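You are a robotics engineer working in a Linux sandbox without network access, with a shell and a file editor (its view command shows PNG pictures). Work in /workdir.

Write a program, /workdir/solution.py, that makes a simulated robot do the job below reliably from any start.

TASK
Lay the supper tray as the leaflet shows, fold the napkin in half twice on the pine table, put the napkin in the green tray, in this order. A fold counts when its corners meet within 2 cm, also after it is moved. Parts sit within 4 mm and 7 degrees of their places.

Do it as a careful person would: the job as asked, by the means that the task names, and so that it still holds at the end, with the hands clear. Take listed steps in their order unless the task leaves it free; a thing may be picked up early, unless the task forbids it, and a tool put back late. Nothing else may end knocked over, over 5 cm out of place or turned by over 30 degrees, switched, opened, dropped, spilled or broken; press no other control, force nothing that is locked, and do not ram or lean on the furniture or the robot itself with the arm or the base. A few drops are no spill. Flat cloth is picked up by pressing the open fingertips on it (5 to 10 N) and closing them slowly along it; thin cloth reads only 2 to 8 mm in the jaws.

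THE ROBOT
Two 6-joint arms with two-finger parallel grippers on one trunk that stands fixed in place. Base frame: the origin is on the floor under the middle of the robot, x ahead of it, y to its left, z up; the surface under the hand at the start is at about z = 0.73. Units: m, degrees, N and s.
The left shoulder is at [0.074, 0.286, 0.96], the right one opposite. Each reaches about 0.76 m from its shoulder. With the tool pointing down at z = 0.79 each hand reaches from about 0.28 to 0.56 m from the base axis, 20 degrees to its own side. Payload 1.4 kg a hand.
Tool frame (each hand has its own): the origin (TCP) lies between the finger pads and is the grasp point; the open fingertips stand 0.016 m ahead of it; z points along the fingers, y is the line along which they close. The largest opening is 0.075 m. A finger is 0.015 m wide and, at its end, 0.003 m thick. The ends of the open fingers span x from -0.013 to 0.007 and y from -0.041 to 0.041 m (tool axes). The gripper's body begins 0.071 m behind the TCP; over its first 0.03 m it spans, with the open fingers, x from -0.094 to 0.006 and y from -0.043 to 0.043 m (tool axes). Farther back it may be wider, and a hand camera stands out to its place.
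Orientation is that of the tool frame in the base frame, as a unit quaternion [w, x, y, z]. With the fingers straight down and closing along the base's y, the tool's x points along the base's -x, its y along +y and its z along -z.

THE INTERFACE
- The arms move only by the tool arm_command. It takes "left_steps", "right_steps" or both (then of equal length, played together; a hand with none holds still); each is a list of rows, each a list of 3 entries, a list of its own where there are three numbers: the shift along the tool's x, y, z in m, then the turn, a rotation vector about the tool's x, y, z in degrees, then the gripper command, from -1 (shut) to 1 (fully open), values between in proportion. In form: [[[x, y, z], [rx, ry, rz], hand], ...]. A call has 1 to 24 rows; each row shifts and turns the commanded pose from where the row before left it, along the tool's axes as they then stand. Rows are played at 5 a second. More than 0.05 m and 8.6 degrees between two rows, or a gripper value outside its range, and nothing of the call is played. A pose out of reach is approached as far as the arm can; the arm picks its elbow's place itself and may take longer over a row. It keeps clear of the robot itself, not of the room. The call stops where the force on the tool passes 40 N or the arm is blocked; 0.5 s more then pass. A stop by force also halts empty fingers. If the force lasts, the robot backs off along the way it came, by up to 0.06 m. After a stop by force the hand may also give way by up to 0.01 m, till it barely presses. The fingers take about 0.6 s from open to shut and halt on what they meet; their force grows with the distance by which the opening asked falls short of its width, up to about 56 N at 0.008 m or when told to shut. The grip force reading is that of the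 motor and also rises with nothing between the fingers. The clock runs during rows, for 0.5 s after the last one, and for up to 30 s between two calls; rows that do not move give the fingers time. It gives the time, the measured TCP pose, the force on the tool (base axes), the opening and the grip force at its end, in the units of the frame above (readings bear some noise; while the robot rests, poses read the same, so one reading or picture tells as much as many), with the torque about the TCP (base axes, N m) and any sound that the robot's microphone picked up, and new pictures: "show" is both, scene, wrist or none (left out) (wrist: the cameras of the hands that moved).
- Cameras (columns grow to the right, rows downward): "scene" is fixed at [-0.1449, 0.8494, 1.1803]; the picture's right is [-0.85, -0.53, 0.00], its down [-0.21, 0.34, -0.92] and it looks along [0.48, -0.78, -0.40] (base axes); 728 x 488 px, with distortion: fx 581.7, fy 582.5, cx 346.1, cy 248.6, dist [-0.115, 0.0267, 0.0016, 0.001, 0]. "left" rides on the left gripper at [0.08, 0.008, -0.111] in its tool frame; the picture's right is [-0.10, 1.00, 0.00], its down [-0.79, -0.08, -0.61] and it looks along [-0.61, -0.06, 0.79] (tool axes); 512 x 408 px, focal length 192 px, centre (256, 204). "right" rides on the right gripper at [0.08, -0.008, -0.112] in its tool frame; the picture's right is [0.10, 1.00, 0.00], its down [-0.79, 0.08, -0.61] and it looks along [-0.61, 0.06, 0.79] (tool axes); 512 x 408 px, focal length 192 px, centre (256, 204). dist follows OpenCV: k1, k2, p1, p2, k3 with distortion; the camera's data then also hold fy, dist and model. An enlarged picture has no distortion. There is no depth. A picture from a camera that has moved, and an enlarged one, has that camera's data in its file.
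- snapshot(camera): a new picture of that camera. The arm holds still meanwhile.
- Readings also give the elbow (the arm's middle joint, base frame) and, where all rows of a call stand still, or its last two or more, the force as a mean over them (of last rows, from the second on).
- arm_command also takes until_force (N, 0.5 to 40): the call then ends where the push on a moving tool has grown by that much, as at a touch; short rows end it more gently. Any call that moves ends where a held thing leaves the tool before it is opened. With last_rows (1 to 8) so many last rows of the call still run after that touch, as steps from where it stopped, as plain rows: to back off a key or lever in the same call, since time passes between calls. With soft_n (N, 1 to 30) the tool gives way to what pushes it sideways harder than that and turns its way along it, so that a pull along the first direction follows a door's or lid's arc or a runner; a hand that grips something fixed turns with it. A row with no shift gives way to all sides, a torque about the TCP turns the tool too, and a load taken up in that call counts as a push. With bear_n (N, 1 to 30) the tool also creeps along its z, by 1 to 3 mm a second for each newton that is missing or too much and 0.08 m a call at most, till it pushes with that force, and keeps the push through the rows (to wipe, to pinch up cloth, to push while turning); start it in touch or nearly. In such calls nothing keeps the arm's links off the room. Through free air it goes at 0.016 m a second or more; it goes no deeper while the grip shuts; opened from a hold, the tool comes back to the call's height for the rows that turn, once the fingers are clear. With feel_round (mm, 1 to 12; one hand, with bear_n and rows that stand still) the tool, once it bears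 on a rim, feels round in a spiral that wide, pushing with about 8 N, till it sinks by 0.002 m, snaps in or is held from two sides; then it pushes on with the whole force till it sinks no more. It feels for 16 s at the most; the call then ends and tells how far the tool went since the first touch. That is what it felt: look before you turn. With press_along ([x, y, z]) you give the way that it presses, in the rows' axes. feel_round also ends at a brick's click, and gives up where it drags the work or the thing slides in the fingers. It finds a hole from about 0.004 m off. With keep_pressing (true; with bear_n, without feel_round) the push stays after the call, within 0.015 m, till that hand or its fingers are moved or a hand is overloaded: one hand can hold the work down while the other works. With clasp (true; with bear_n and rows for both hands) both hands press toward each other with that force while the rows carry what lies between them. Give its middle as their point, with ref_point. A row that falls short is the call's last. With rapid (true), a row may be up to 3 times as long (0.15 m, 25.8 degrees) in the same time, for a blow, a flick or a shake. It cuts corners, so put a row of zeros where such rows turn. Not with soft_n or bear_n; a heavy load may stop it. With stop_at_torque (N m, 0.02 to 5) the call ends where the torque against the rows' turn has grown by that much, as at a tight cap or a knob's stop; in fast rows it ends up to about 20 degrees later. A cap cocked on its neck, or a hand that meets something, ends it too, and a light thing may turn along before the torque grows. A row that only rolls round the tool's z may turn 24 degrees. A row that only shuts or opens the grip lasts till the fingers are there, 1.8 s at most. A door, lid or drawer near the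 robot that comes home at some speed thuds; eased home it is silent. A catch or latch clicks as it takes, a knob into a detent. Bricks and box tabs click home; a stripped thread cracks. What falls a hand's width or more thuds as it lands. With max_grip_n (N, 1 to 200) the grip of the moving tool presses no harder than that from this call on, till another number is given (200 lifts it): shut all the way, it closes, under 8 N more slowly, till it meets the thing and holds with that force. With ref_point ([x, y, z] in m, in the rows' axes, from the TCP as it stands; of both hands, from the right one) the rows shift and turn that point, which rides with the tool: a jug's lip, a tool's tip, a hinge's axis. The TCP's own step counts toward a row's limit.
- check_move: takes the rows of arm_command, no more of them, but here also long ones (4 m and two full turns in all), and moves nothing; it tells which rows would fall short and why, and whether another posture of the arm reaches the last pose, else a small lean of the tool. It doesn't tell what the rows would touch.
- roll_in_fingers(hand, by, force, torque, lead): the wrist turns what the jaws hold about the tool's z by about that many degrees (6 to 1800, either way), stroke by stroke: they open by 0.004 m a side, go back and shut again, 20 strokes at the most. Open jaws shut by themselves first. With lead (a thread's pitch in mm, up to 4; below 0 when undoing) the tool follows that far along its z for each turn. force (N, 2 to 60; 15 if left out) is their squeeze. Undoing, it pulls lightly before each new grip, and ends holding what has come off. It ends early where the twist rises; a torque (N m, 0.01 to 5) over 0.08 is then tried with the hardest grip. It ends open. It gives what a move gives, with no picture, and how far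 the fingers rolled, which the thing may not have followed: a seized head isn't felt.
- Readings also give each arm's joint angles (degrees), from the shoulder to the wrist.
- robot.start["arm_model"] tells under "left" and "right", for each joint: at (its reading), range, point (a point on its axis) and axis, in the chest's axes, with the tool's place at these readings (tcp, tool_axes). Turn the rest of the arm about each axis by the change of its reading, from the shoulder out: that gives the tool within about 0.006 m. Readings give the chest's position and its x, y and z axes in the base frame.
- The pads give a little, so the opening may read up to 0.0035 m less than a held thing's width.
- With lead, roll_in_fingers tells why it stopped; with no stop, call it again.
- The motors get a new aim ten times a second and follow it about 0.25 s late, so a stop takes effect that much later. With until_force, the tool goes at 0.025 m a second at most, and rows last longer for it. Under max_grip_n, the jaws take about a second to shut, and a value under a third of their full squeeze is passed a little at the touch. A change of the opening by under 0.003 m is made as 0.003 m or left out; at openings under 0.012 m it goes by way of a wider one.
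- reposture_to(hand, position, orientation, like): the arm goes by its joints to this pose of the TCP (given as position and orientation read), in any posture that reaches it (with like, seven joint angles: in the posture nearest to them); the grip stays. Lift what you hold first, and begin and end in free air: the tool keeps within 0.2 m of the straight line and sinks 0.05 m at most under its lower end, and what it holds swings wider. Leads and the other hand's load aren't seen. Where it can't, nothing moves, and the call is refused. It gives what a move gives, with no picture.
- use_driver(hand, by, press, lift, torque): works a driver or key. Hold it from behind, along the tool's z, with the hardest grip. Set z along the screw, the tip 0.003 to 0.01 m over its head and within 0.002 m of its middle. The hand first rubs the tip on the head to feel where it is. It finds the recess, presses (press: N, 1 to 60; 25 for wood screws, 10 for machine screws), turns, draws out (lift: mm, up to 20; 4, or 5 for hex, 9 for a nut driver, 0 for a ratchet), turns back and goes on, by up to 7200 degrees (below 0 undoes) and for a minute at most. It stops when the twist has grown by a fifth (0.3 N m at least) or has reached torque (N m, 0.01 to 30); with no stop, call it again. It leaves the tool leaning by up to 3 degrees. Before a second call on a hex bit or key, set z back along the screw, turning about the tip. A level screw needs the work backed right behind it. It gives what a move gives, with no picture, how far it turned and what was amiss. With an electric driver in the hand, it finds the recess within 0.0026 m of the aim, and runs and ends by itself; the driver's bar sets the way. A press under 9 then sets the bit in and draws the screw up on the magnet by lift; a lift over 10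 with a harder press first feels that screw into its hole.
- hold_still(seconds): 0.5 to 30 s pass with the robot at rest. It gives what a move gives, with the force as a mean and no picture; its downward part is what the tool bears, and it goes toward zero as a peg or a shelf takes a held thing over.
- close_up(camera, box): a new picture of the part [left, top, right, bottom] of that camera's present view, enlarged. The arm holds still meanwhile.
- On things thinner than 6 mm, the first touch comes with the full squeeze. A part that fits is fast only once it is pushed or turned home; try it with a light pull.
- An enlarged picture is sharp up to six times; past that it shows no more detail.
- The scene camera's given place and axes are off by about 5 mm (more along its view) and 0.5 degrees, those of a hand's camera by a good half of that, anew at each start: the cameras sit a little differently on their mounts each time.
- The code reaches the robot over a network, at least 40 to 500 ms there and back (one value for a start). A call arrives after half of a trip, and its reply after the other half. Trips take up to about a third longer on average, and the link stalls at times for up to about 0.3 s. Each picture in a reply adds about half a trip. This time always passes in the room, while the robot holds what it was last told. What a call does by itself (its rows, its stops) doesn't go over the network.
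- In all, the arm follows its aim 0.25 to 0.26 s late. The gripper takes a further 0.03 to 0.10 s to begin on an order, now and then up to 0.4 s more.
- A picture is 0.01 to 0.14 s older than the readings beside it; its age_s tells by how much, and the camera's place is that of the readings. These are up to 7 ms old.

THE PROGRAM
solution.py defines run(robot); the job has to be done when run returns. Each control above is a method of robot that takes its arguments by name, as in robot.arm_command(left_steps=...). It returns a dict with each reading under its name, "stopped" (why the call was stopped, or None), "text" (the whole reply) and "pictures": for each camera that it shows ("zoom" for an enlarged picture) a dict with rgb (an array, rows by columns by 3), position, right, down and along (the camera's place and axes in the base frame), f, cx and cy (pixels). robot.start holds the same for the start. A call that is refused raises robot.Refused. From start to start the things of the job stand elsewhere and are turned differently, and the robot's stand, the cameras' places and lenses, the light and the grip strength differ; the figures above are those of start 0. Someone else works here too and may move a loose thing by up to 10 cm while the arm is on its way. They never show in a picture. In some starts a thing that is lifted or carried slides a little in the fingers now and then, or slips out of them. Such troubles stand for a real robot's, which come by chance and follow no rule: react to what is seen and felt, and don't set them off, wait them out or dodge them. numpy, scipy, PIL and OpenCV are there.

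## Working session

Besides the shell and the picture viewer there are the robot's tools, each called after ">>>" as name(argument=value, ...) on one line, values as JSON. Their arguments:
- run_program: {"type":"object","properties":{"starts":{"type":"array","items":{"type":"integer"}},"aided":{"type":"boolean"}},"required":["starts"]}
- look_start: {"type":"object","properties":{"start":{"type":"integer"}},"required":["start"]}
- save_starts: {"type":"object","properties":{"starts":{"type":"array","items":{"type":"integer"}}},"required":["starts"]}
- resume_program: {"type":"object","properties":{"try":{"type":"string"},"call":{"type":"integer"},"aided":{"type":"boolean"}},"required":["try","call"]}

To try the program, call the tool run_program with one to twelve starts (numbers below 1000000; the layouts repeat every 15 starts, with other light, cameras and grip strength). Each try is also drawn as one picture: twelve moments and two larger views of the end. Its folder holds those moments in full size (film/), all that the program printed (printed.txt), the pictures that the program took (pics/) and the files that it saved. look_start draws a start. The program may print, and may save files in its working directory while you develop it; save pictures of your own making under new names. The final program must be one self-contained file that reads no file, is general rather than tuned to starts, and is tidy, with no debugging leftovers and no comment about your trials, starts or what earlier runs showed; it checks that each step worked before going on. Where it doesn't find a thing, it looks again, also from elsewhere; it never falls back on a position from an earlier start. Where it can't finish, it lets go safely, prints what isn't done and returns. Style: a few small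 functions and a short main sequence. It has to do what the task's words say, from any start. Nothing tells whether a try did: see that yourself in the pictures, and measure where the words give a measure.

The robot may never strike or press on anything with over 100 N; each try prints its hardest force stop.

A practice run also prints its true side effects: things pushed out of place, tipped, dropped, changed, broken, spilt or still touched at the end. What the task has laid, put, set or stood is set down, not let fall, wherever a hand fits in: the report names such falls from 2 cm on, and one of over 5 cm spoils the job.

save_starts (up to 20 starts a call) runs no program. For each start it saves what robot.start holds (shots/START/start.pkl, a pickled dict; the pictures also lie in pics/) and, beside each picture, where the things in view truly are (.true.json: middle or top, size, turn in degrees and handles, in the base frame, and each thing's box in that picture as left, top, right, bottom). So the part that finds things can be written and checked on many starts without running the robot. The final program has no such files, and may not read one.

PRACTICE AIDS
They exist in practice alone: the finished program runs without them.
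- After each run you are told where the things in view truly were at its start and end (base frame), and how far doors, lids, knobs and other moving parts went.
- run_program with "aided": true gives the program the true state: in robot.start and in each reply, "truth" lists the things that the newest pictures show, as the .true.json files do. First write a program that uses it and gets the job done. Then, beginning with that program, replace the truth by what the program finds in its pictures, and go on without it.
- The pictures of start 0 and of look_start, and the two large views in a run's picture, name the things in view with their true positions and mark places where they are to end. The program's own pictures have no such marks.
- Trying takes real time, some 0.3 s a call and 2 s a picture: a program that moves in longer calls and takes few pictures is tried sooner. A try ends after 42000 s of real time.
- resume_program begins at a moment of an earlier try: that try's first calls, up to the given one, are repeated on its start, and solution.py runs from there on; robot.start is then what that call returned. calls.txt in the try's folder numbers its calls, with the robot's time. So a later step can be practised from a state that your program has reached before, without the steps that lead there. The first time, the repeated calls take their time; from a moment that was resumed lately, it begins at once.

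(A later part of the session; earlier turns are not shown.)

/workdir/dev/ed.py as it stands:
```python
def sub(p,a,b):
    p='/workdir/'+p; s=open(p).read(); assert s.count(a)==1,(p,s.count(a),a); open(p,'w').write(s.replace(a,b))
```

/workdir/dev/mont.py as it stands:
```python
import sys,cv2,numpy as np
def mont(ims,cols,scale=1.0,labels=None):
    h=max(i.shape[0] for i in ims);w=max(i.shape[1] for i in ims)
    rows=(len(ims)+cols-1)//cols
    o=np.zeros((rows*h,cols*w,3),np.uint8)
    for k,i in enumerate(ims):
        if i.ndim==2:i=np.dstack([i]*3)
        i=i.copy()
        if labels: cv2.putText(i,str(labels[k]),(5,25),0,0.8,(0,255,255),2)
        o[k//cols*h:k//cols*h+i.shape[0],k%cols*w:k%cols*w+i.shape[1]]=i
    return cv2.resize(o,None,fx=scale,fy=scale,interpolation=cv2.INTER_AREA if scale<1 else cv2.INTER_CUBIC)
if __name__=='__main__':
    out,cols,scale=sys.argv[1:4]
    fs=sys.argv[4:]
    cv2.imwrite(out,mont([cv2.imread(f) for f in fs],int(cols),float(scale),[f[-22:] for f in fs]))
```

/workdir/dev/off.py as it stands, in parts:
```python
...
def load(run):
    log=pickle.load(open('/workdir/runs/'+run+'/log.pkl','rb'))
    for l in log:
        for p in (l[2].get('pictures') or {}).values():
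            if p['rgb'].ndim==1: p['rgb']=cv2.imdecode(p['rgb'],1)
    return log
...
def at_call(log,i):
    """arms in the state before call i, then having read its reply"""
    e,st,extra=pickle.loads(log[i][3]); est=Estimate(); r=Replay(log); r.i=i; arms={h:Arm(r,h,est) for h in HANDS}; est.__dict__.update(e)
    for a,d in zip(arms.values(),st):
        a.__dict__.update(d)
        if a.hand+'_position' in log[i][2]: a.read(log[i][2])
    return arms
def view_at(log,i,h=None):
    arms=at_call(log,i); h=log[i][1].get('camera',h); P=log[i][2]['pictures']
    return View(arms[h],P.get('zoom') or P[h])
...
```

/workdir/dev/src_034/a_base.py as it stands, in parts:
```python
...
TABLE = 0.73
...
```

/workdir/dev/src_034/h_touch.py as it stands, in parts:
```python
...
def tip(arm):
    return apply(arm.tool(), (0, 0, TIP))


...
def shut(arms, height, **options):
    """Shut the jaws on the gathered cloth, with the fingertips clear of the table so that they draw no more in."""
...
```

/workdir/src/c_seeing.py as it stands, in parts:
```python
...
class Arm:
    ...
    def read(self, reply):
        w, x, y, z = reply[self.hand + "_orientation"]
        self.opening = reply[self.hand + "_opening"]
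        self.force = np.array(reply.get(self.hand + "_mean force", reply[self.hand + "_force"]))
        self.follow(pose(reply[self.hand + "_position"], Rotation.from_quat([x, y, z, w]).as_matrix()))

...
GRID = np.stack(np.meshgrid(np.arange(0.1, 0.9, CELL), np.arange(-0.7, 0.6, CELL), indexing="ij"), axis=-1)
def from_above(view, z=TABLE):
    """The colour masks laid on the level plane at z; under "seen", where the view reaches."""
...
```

View /workdir/dev/m1.jpg

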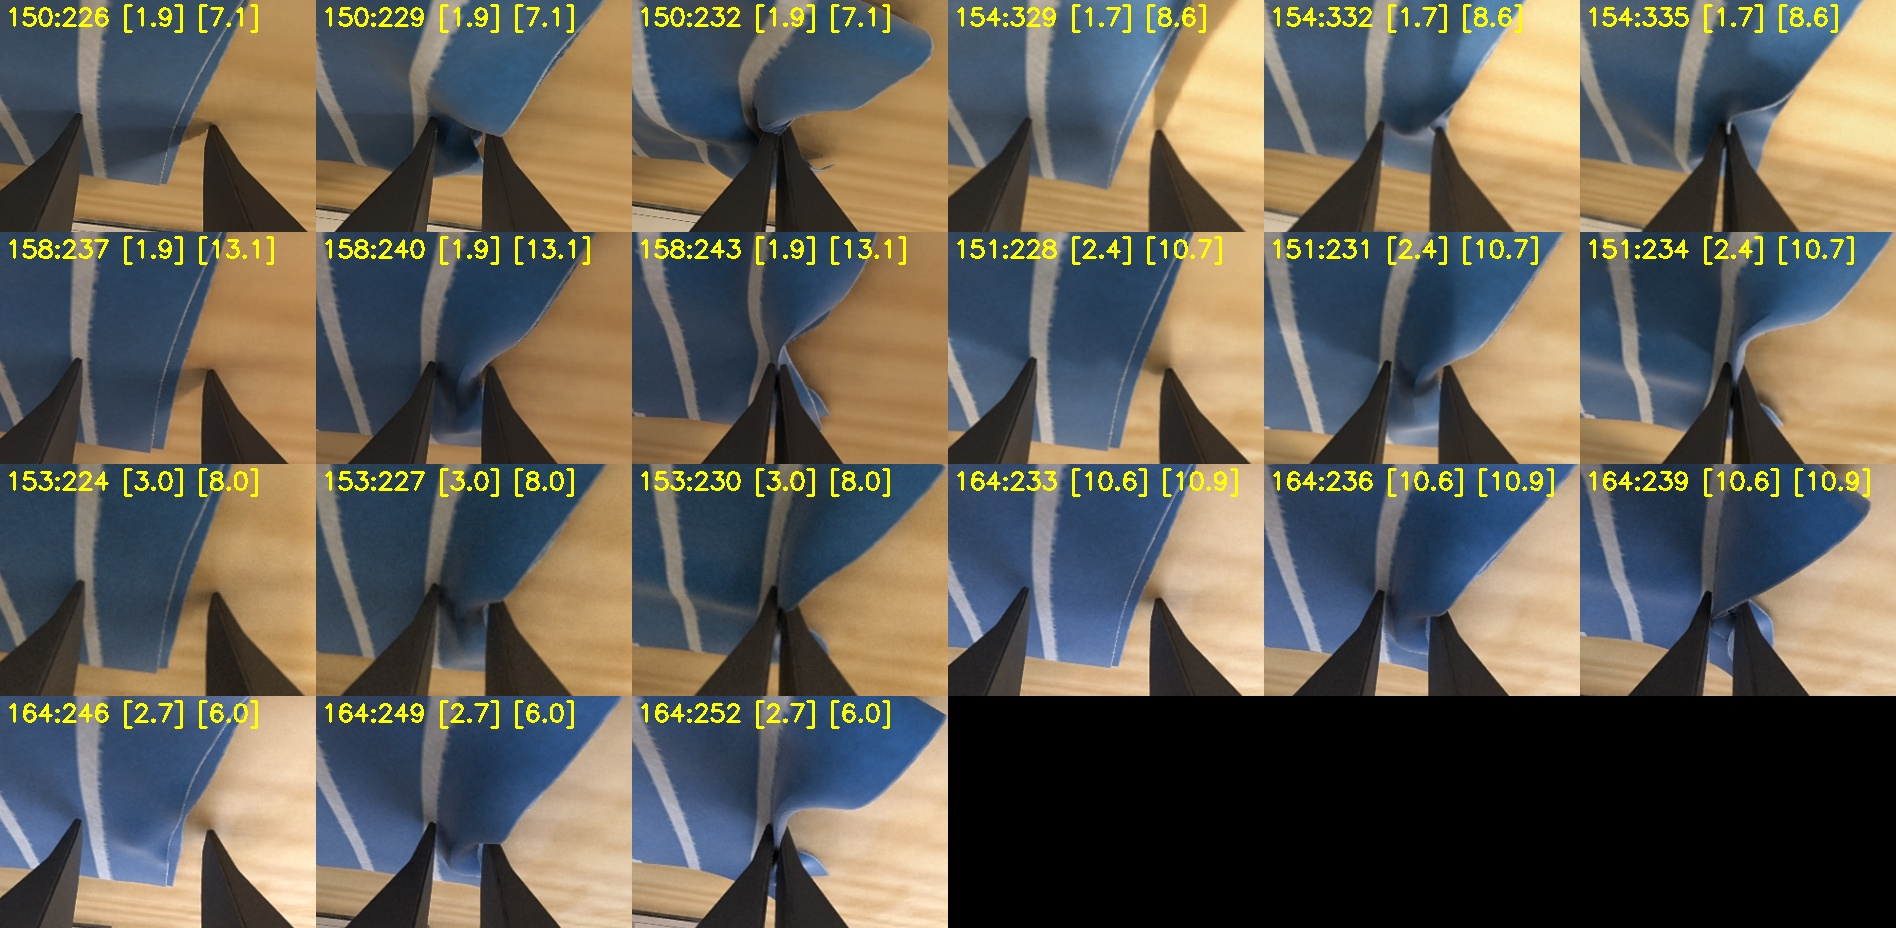

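```bash
cd /workdir/dev; cat > t67.py <<'EOF'
import glob,re,sys,pickle,numpy as np
for g in sys.argv[1:]:
  for d in sorted(glob.glob('/workdir/runs/%s_start*'%g)):
    txt=open(d+'/out.txt').read(); log=None
    for m in re.finditer('napkin scooped (\[\[.*\]\])',txt):
        log=log or pickle.load(open(d+'/log.pkl','rb'))
        t=txt[:m.start()]; p=list(re.finditer(r'drift press (.*)',t))[-1]; e=re.findall(r'drift ease (.*)',t)[-1]
        c=int(re.findall(r'^#(\d+)',t[:p.start()],re.M)[-1]); r=log[c][2]
        c2=[i for i in range(c+1,c+4) if log[i][0]=='arm_command'][0]; r2=log[c2][2]
        C=np.array(eval(m[1]))*1e3
        print(d[-12:],c,p[1],'F',r['right_force'],'T',r['right_wrist_torque'][0],'| F',r2['right_force'],'T',r2['right_wrist_torque'][0],'dy',round((r2['right_position'][1]-r['right_position'][1])*1e3),re.findall(r'HELD (.*)',t)[-1],(C[3]-C[0]).round()[:2])
EOF
python3 t67.py 032 034
```

```text
032_start136 233 [-0.  -1.3  3.9][-0.   0.3 -0.2] F [-3.4, -3.7, 6.6] T 0.19 | F [-2.1, -1.0, 5.6] T 0.05 dy -3 [2.3] [12.1] [-7.  3.]
032_start137 254 [ 0.5 -1.4  4.8][ 0.2  0.4 -0.1] F [-3.8, -3.3, 8.0] T 0.18 | F [2.8, 3.9, 5.3] T 0.01 dy -3 [2.6] [5.2] [-5.  3.]
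032_start138 239 [1.7 0.5 3.6][ 0.6  0.4 -0.2] F [-2.3, -3.3, 7.3] T 0.18 | F [0.2, 1.3, 4.6] T 0.05 dy -7 [2.4] [9.3] [-9.  6.]
032_start140 219 [-0.9 -0.2  4.1][0.1 0.4 0.1] F [-3.0, -3.0, 6.6] T 0.2 | F [-1.7, 0.4, 4.8] T 0.09 dy -3 [2.6] [6.0] [-8.  2.]
032_start141 266 [1.9 2.  4.6][ 0.4 -0.5 -0.1] F [0.8, 0.9, 8.2] T 0.14 | F [-0.4, 0.0, 5.5] T 0.06 dy -8 [2.4] [12.2] [-9.  4.]
032_start142 226 [-0.5 -1.2  3.5][ 0.1  0.3 -0.1] F [-3.2, -3.6, 9.3] T 0.26 | F [-1.3, 0.4, 6.2] T 0.06 dy -2 [2.7] [7.5] [-8.  2.]
032_start144 223 [ 3.  -3.3  3.6][ 0.2  0.1 -0.3] F [1.9, 0.9, 7.0] T 0.19 | F [1.4, 2.4, 4.2] T 0.09 dy -2 [2.5] [7.3] [-9.  4.]
032_start147 243 [ 1.4 -3.2  2.2][ 0.   0.3 -0.2] F [-1.2, -1.5, 7.5] T 0.15 | F [1.7, 2.5, 6.4] T -0.01 dy -2 [2.8] [7.9] [-10.   1.]
032_start148 217 [-0.1  3.3  5.3][0.3 0.2 0.2] F [0.0, -0.6, 7.8] T 0.22 | F [2.3, 4.1, 5.2] T -0.01 dy -4 [2.2] [6.3] [-8.  4.]
032_start149 241 [ 0.8 -0.4  3.3][ 0.3  0.4 -0. ] F [2.4, 1.9, 7.5] T 0.17 | F [-0.5, 0.1, 5.0] T 0.08 dy -5 [2.2] [10.5] [-1.  4.]
034_start150 225 [ 2.9 -1.4  5.1][ 0.  -0.6 -0.1] F [-3.3, -3.1, 9.8] T 0.26 | F [1.2, 2.9, 4.6] T 0.03 dy -1 [1.9] [7.1] [-21. -10.]
034_start151 227 [-0.3  0.5  4.6][ 0.4 -0.   0.1] F [1.8, 1.3, 8.5] T 0.18 | F [-3.5, -1.6, 6.3] T -0.01 dy -5 [2.4] [10.7] [-5.  5.]
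034_start153 223 [-0.8  1.5  4.1][0.6 0.4 0.1] F [-1.7, -1.7, 8.5] T 0.21 | F [1.2, 3.1, 6.5] T 0.0 dy -4 [3.0] [8.0] [-11.   3.]
034_start154 328 [3.9 0.1 7.4][ 0.5 -0.3 -0. ] F [2.7, 1.5, 8.5] T 0.13 | F [2.1, 2.3, 4.6] T 0.01 dy -2 [1.7] [8.6] [-5. 10.]
034_start158 236 [-1.6  1.2  4.6][0.4 0.5 0.2] F [-0.4, -0.6, 10.6] T 0.24 | F [2.7, 4.5, 6.2] T -0.02 dy -4 [1.9] [13.1] [-1.  7.]
034_start161 230 [-1.9  1.   4.2][0.1 0.5 0.1] F [0.2, -0.6, 7.4] T 0.22 | F [-0.9, 0.8, 5.9] T -0.04 dy -5 [2.3] [9.1] [-10.   4.]
034_start163 279 [-1.6  1.1  4.4][0.5 0.3 0.2] F [0.5, 0.6, 8.3] T 0.24 | F [0.5, 1.2, 5.5] T 0.08 dy -7 [3.2] [7.6] [-8.  4.]
034_start164 232 [ 1.6 -2.5  4.1][-0.   0.1 -0.1] F [2.7, 2.1, 8.5] T 0.18 | F [-1.8, 1.3, 4.1] T 0.01 dy -2 [10.6] [10.9] [-3.  6.]
034_start164 245 [0.3 0.  2.1][ 0.3  0.2 -0. ] F [-1.7, -1.4, 7.8] T 0.2 | F [0.0, 2.3, 6.1] T -0.02 dy -2 [2.7] [6.0] [-5.  4.]/workdir/dev/t67.py:5: SyntaxWarning: invalid escape sequence '\['
  for m in re.finditer('napkin scooped (\[\[.*\]\])',txt):
```

```bash
cd /workdir/dev; sed -i "s/r\['right_wrist_torque'\]\[0\]/r['right_wrist_torque'],'before',log[c-1][2]['right_wrist_torque']/; s/r2\['right_wrist_torque'\]\[0\]/r2['right_wrist_torque']/; s/'napkin scooped/r'napkin scooped/; s/'F',r\['right_force'\],//; s/'| F',r2\['right_force'\],/'|',/" t67.py; python3 t67.py 032 034
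```

```text
032_start136 233 [-0.  -1.3  3.9][-0.   0.3 -0.2] T [0.19, -0.04, -0.02] before [-0.04, 0.0, 0.01] | T [0.05, -0.01, -0.01] dy -3 [2.3] [12.1] [-7.  3.]
032_start137 254 [ 0.5 -1.4  4.8][ 0.2  0.4 -0.1] T [0.18, -0.06, 0.0] before [0.01, 0.03, 0.02] | T [0.01, 0.01, 0.01] dy -3 [2.6] [5.2] [-5.  3.]
032_start138 239 [1.7 0.5 3.6][ 0.6  0.4 -0.2] T [0.18, -0.08, 0.04] before [-0.01, 0.02, -0.02] | T [0.05, 0.03, 0.02] dy -7 [2.4] [9.3] [-9.  6.]
032_start140 219 [-0.9 -0.2  4.1][0.1 0.4 0.1] T [0.2, 0.03, 0.06] before [-0.01, -0.05, 0.03] | T [0.09, -0.03, -0.03] dy -3 [2.6] [6.0] [-8.  2.]
032_start141 266 [1.9 2.  4.6][ 0.4 -0.5 -0.1] T [0.14, 0.0, 0.05] before [-0.03, 0.05, 0.03] | T [0.06, 0.02, 0.03] dy -8 [2.4] [12.2] [-9.  4.]
032_start142 226 [-0.5 -1.2  3.5][ 0.1  0.3 -0.1] T [0.26, -0.02, 0.06] before [-0.01, -0.01, 0.0] | T [0.06, 0.0, -0.01] dy -2 [2.7] [7.5] [-8.  2.]
032_start144 223 [ 3.  -3.3  3.6][ 0.2  0.1 -0.3] T [0.19, -0.01, 0.0] before [-0.01, 0.06, 0.04] | T [0.09, -0.07, 0.0] dy -2 [2.5] [7.3] [-9.  4.]
032_start147 243 [ 1.4 -3.2  2.2][ 0.   0.3 -0.2] T [0.15, -0.02, 0.04] before [0.03, 0.05, 0.01] | T [-0.01, 0.03, 0.01] dy -2 [2.8] [7.9] [-10.   1.]
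032_start148 217 [-0.1  3.3  5.3][0.3 0.2 0.2] T [0.22, 0.02, 0.02] before [-0.01, 0.02, 0.03] | T [-0.01, 0.02, 0.0] dy -4 [2.2] [6.3] [-8.  4.]
032_start149 241 [ 0.8 -0.4  3.3][ 0.3  0.4 -0. ] T [0.17, 0.04, -0.02] before [-0.03, 0.02, 0.03] | T [0.08, -0.07, -0.02] dy -5 [2.2] [10.5] [-1.  4.]
034_start150 225 [ 2.9 -1.4  5.1][ 0.  -0.6 -0.1] T [0.26, 0.02, 0.09] before [-0.02, 0.06, 0.01] | T [0.03, -0.05, -0.02] dy -1 [1.9] [7.1] [-21. -10.]
034_start151 227 [-0.3  0.5  4.6][ 0.4 -0.   0.1] T [0.18, 0.01, 0.08] before [0.0, 0.02, 0.0] | T [-0.01, -0.04, 0.0] dy -5 [2.4] [10.7] [-5.  5.]
034_start153 223 [-0.8  1.5  4.1][0.6 0.4 0.1] T [0.21, -0.02, 0.01] before [-0.03, 0.03, -0.02] | T [0.0, 0.04, -0.03] dy -4 [3.0] [8.0] [-11.   3.]
034_start154 328 [3.9 0.1 7.4][ 0.5 -0.3 -0. ] T [0.13, 0.06, 0.03] before [0.01, 0.0, -0.02] | T [0.01, 0.0, -0.02] dy -2 [1.7] [8.6] [-5. 10.]
034_start158 236 [-1.6  1.2  4.6][0.4 0.5 0.2] T [0.24, 0.04, 0.05] before [0.03, -0.01, 0.02] | T [-0.02, 0.0, -0.05] dy -4 [1.9] [13.1] [-1.  7.]
034_start161 230 [-1.9  1.   4.2][0.1 0.5 0.1] T [0.22, 0.01, -0.01] before [-0.04, 0.01, -0.01] | T [-0.04, -0.01, -0.01] dy -5 [2.3] [9.1] [-10.   4.]
034_start163 279 [-1.6  1.1  4.4][0.5 0.3 0.2] T [0.24, 0.02, 0.03] before [-0.04, 0.01, 0.03] | T [0.08, 0.01, 0.01] dy -7 [3.2] [7.6] [-8.  4.]
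034_start164 232 [ 1.6 -2.5  4.1][-0.   0.1 -0.1] T [0.18, -0.01, 0.04] before [-0.03, -0.01, -0.04] | T [0.01, -0.02, -0.01] dy -2 [10.6] [10.9] [-3.  6.]
034_start164 245 [0.3 0.  2.1][ 0.3  0.2 -0. ] T [0.2, -0.01, 0.0] before [-0.02, 0.03, -0.02] | T [-0.02, -0.03, 0.0] dy -2 [2.7] [6.0] [-5.  4.]
```

```bash
cd /workdir/dev
cat > t68.py <<'EOF'
import glob,re,sys,pickle,numpy as np
for g in sys.argv[1:]:
  for d in sorted(glob.glob('/workdir/runs/%s_start*'%g)):
    txt=open(d+'/out.txt').read(); log=None
    for m in list(re.finditer(r'napkin gathered',txt))[:1]:
        log=log or pickle.load(open(d+'/log.pkl','rb'))
        t=txt[:m.start()]; p=list(re.finditer(r'drift press (.*)',t))[-1]
        c=int(re.findall(r'^#(\d+)',t[:p.start()],re.M)[-1]); r=log[c][2]
        print(d[-12:],c,p[1],*[(r[h+'_force'][2],r[h+'_wrist_torque'][1]) for h in ('left','right')])
EOF
python3 t68.py 032 034
```

```text
032_start136 220 [0.4 0.7 2.1][0.1 0.1 0.2] [0.1 1.4 3.3][-0.  -0.1  0.1] (10.6, -0.11) (10.1, 0.25)
032_start137 241 [ 2.3 -0.1  2.6][-0.2 -0.2 -0.1] [-1.5 -0.1  1.8][ 0.1  0.3 -0. ] (10.4, 0.33) (9.6, 0.11)
032_start138 226 [0.8 0.5 0.6][ 0.2  0.2 -0.1] [ 4.7 -0.1  1.8][ 0.3 -0.5 -0.1] (9.0, 0.26) (9.9, 0.33)
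032_start139 465 [-1.8  1.3  0.6][-0.6  0.3 -0.1] [-10.2  -6.1   3.7][-2.2  1.9 -0.1] (10.9, 0.28) (12.0, -0.24)
032_start140 206 [-1.4  0.9  2.2][0.7 0.8 0.3] [ 1.  -0.4  2.7][-0.4 -0.1 -0.2] (11.0, 0.08) (11.4, 0.32)
032_start141 249 [-1.4  1.7  4.1][0.7 0.3 0.2] [ 1.3 -1.2  1.5][-0.3 -0.4 -0.3] (11.4, 0.1) (11.5, 0.37)
032_start142 213 [-3.1 -0.8 -0.3][ 0.1  0.6 -0.2] [-2.1  1.5  1.9][0.1 0.5 0. ] (9.6, -0.02) (10.3, 0.05)
032_start144 211 [ 1.3 -0.5  4.1][ 0.2 -0.1  0.2] [-0.3  1.2  1.7][ 0.1  0.1 -0. ] (9.0, 0.26) (10.3, 0.24)
032_start147 231 [-2.1 -0.4  0.2][0.1 0.8 0.2] [ 1.1 -0.1  0.8][ 0. -0. -0.] (8.7, 0.16) (7.1, 0.17)
032_start148 204 [-1.   2.  -0.8][-0.1  0.6  0.1] [1.5 0.7 2.4][ 0.1 -0.2 -0.1] (8.3, -0.03) (11.3, 0.32)
032_start149 228 [ 0.9 -0.4  3.7][0.  0.1 0. ] [-2.2  1.6  0.4][ 0.5  0.5 -0. ] (9.3, -0.09) (8.2, 0.16)
034_start150 212 [-1.9  1.8  2.2][0.2 0.3 0.2] [ 0.7 -1.9  2.1][-0.3  0.2 -0.2] (12.8, 0.32) (10.0, 0.0)
034_start151 214 [-0.3 -0.7  0.9][-0.   0.1  0. ] [ 1.8 -1.1  2.6][-0.1 -0.3 -0. ] (7.9, 0.26) (11.3, 0.26)
034_start152 640 [ 1.3 -1.3  1. ][-0.5 -0.   0.2] [-0.2 -0.4  0.8][0.1 0.  0. ] (9.4, 0.21) (10.0, 0.23)
034_start153 210 [-1.1 -1.8  0.6][ 0.2  0.4 -0.1] [ 0.  -0.6  1.2][-0.1  0.2  0.1] (9.6, 0.21) (11.0, 0.28)
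034_start154 315 [-1.7 -4.4  0.5][ 0.2  0.1 -0.3] [ 3.2 -0.2  2.7][ 0.1 -0.4 -0.2] (9.9, 0.23) (10.4, 0.33)
034_start156 212 [-1.9  0.6  3.4][ 0.7  0.4 -0. ] [ 2.6 -3.6  1.4][-0.2 -0.3 -0.5] (9.3, -0.22) (10.7, 0.28)
034_start158 223 [-1.2 -0.5 -0.9][-0.1  0.3  0.2] [-1.5 -0.4  1.6][0.2 0.5 0.1] (10.4, 0.23) (9.5, 0.06)
034_start160 218 [-1.7 -0.5  3.6][0.4 0.7 0.3] [-0.1 -0.9  3.3][-0.3  0.1 -0.2] (11.1, 0.12) (11.0, 0.2)
034_start161 217 [-1.4  1.9  1.3][ 0.2  0.5 -0.1] [-0.2  0.6  2.9][ 0.4  0.1 -0.1] (10.1, 0.09) (10.1, 0.28)
034_start162 233 [-1.5 -2.2 -0.7][ 0.1  0.1 -0.1] [-1.5  0.5 -0.6][ 0.3  0.5 -0. ] (8.9, -0.17) (9.9, 0.13)
034_start163 266 [-1.1  0.7  0.2][ 0.   0.3 -0.1] [0.3 0.7 1.3][ 0.3 -0.1 -0.1] (11.5, 0.33) (10.8, 0.26)
034_start164 219 [ 0.6 -0.1  1.2][-0.   0.   0.1] [ 0.  -0.7  0.7][ 0.3  0.3 -0.2] (9.4, 0.11) (8.7, 0.25)
```

```bash
cd /workdir/dev; cat > t69.py <<'EOF'
exec(open("off.py").read())
import re
VERB[0]=False
ims=[];lab=[]
for g in sys.argv[1:]:
  for d in sorted(glob.glob('/workdir/runs/%s_start*'%g)):
    txt=open(d+'/out.txt').read(); log=None
    for m in re.finditer(r'napkin scooped',txt):
        log=log or load(d.split('/')[-1])
        t=txt[:m.start()]; cs=[int(c) for c in re.findall(r'^#(\d+) close_up',t,re.M)]
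        a=at_call(log,cs[-3])['right']; o=tip(a); o=np.r_[o[0],o[1]+.018,TABLE]
        v=view_at(log,cs[-1]); M=from_above(v); rel=GRID-o[:2]
        box=(np.abs(rel-[-.004,-.015])<[.007,.007]).all(2)
        print(d[-12:],re.findall(r'HELD (.*)',t)[-1],box.sum(),(M['seen']&box).sum(),(M['cloth']&box).sum(),(M['wood']&box).sum())
        i,j=np.unravel_index(np.linalg.norm(rel,axis=2).argmin(),box.shape)
        im=np.uint8(np.clip(M['rgb'],0,255))*M['seen'][...,None]; im[box&~ndimage.binary_erosion(box)]//=2
        ims.append(cv2.resize(im[i-25:i+25,j-30:j+20][::-1,::-1],None,fx=5,fy=5,interpolation=0)); lab.append(d[-3:]+re.findall(r'HELD (.*)',t)[-1])
cv2.imwrite('m1.jpg',mont(ims,7,1,lab))
EOF
python3 t69.py 032 034
```

```text
032_start136 [2.3] [12.1] 49 48 3 40
032_start137 [2.6] [5.2] 49 45 0 43
032_start138 [2.4] [9.3] 49 49 0 49
032_start140 [2.6] [6.0] 49 44 14 19
032_start141 [2.4] [12.2] 49 49 16 28
032_start142 [2.7] [7.5] 49 45 43 0
032_start144 [2.5] [7.3] 49 44 33 1
032_start147 [2.8] [7.9] 49 45 2 38
032_start148 [2.2] [6.3] 49 40 0 36
032_start149 [2.2] [10.5] 49 48 0 44
034_start150 [1.9] [7.1] 49 48 32 8
034_start151 [2.4] [10.7] 49 49 0 49
034_start153 [3.0] [8.0] 49 45 28 8
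034_start154 [1.7] [8.6] 49 45 44 0
034_start158 [1.9] [13.1] 49 49 3 42
034_start161 [2.3] [9.1] 49 46 29 9
034_start163 [3.2] [7.6] 49 49 0 49
034_start164 [10.6] [10.9] 49 46 45 0
034_start164 [2.7] [6.0] 49 43 0 41
```

View /workdir/dev/m1.jpg

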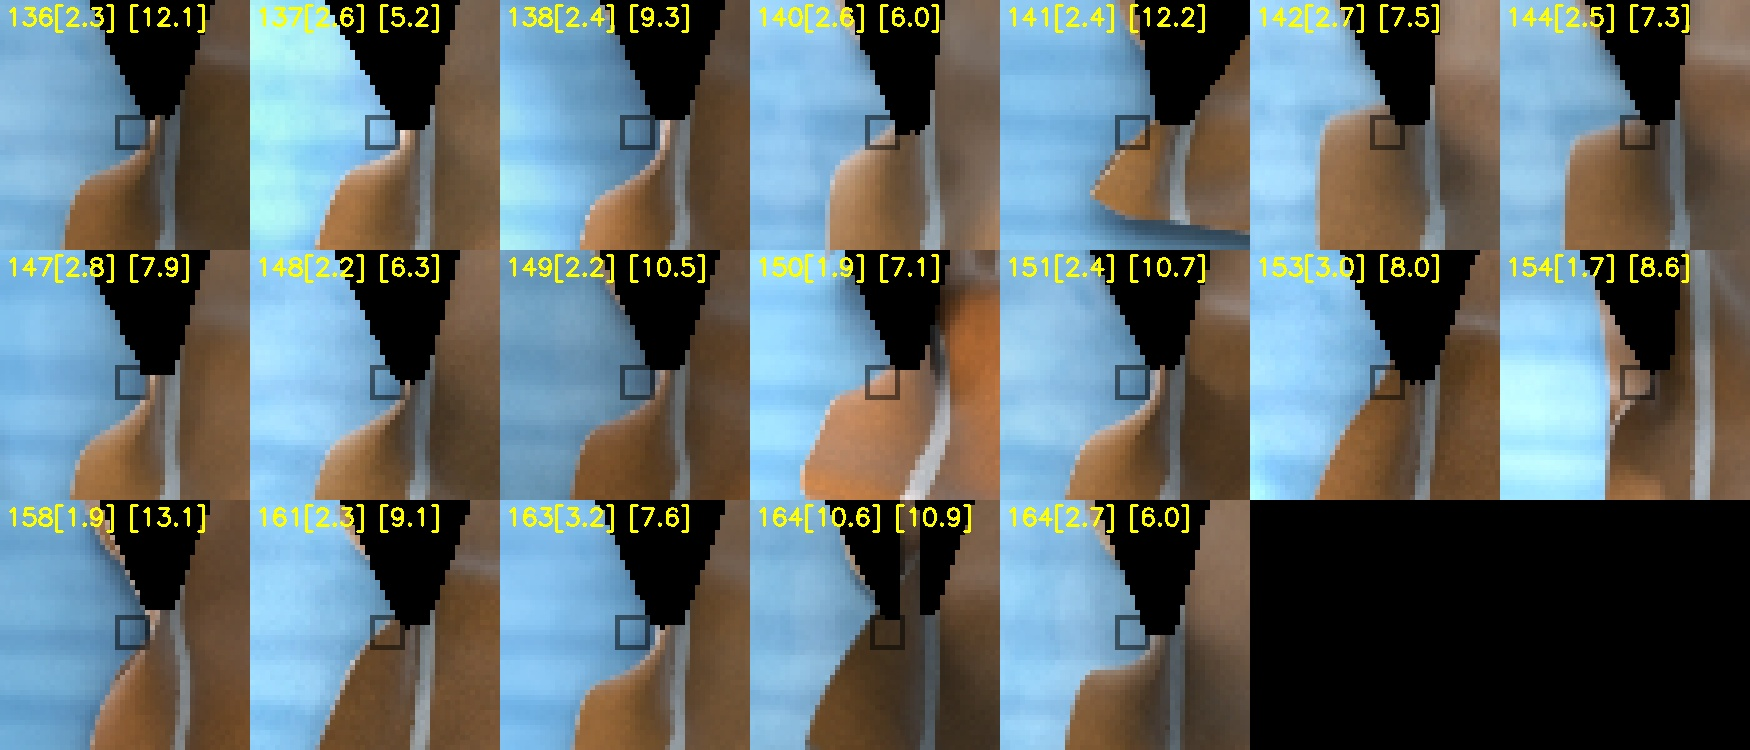

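```bash
cd /workdir/dev; sed -i 's/rel-\[-.004,-.015\])<\[.007,.007\]/rel-[.013,-.014])<[.007,.007]/' t69.py; python3 t69.py 032 034
```

```text
032_start136 [2.3] [12.1] 49 23 0 23
032_start137 [2.6] [5.2] 49 12 0 12
032_start138 [2.4] [9.3] 49 36 0 36
032_start140 [2.6] [6.0] 49 20 0 20
032_start141 [2.4] [12.2] 49 49 0 49
032_start142 [2.7] [7.5] 49 24 2 12
032_start144 [2.5] [7.3] 49 19 0 19
032_start147 [2.8] [7.9] 49 14 0 14
032_start148 [2.2] [6.3] 49 14 0 14
032_start149 [2.2] [10.5] 49 34 0 34
034_start150 [1.9] [7.1] 49 22 0 22
034_start151 [2.4] [10.7] 49 30 0 30
034_start153 [3.0] [8.0] 49 26 0 26
034_start154 [1.7] [8.6] 49 17 16 0
034_start158 [1.9] [13.1] 49 29 1 23
034_start161 [2.3] [9.1] 49 26 0 26
034_start163 [3.2] [7.6] 49 29 0 29
034_start164 [10.6] [10.9] 49 10 0 7
034_start164 [2.7] [6.0] 49 22 0 22
```

```bash
cd /workdir/dev; cat > t70.py <<'EOF'
import glob,re,sys,pickle,numpy as np
for g in sys.argv[1:]:
  for d in sorted(glob.glob('/workdir/runs/%s_start*'%g)):
    txt=open(d+'/out.txt').read(); log=None
    for m in re.finditer(r'napkin scooped',txt):
        log=log or pickle.load(open(d+'/log.pkl','rb'))
        t=txt[:m.start()]; p=list(re.finditer(r'drift press (.*)',t))[-1]
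        c=int(re.findall(r'^#(\d+)',t[:p.start()],re.M)[-1]); e=int(re.findall(r'^#(\d+)',t,re.M)[-1])
        P=np.array([log[i][2]['right_position'] for i in range(c,e+1) if log[i][0]=='arm_command'])*1e3
        print(d[-12:],*[(q-P[0]).round(1) for q in P[1:]],re.findall(r'HELD (.*)',t)[-1])
EOF
python3 t70.py 032 034
```

```text
032_start136 [ 1.  -2.7 -1. ] [-0.3 -4.8  1.7] [-2.5 -6.4  3.2] [-0.2 -5.8  9.9] [2.3] [12.1]
032_start137 [ 1.6 -2.7  0. ] [-0.2 -5.7  2.4] [-1.6 -5.7  2.4] [ 0.2 -7.9  3. ] [2.6] [5.2]
032_start138 [-0.4 -6.6  0.2] [-0.3 -9.3  6.8] [  0.6 -10.    7.2] [2.4] [9.3]
032_start140 [ 1.  -2.5 -0.2] [-0.5 -4.2  3. ] [-2.  -5.6  2.4] [-2.1 -7.2  3.4] [2.6] [6.0]
032_start141 [-4.  -8.2 -0.7] [-6.  -8.8  1.9] [-6.5 -9.7  4.6] [-5.2 -9.5  9.2] [2.4] [12.2]
032_start142 [ 1.  -1.7 -0.8] [ 1.1 -4.6  3. ] [ 0.3 -5.8  3. ] [ 0.1 -7.4  5. ] [2.7] [7.5]
032_start144 [-0.7 -2.1 -0.7] [-0.2 -4.5  5.7] [-0.1 -6.5  4.5] [2.5] [7.3]
032_start147 [ 0.9 -1.7  0. ] [-0.3 -5.6  3.3] [-0.3 -5.6  3.8] [-0.4 -6.5  5.7] [2.8] [7.9]
032_start148 [ 1.1 -4.2 -0.1] [ 0.2 -5.9  4.1] [-1.5 -5.9  3.7] [-1.1 -6.2  4. ] [2.2] [6.3]
032_start149 [ 0.5 -5.1 -0.8] [-0.6 -7.8  1.4] [-1.5 -8.   5.6] [-1.8 -8.6  8.3] [2.2] [10.5]
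034_start150 [ 1.2 -1.  -0.6] [ 2.2 -3.   1.2] [ 0.  -5.   1.3] [ 1.8 -6.6  4.7] [1.9] [7.1]
034_start151 [ 0.7 -4.8 -1.3] [-1.1 -7.1  1.9] [-1.5 -8.3  2.2] [ 0.  -8.   8.4] [2.4] [10.7]
034_start153 [ 0.9 -3.9 -0.3] [-2.4 -8.2  1.7] [-2.4 -9.1  4.9] [-2.3 -8.8  5.9] [3.0] [8.0]
034_start154 [-0.6 -2.3 -0.6] [ 2.6 -3.7 11.8] [ 2.4 -4.3  7.3] [ 1.7 -4.9  5.4] [1.7] [8.6]
034_start158 [ 0.8 -3.6 -0.2] [-1.6 -5.   1.1] [-2.7 -5.7  5.6] [-0.6 -6.7 10.7] [1.9] [13.1]
034_start161 [ 1.3 -5.  -1.1] [-1.1 -6.6  2.6] [-1.6 -7.5  5. ] [-0.9 -7.5  7. ] [2.3] [9.1]
034_start163 [ 0.3 -6.6 -0.5] [-1.6 -8.3  3.4] [-1.  -8.6  5.6] [-1.1 -9.7  5.5] [3.2] [7.6]
034_start164 [ 0.7 -2.5 -1.3] [ 0.2 -5.8  1.4] [-0.4 -6.4  4.2] [-0.1 -6.7  8.7] [10.6] [10.9]
034_start164 [ 1.6 -2.4 -0.2] [ 0.7 -3.8  2.4] [-0.4 -5.5  2.3] [-0.5 -7.5  4.1] [2.7] [6.0]
```

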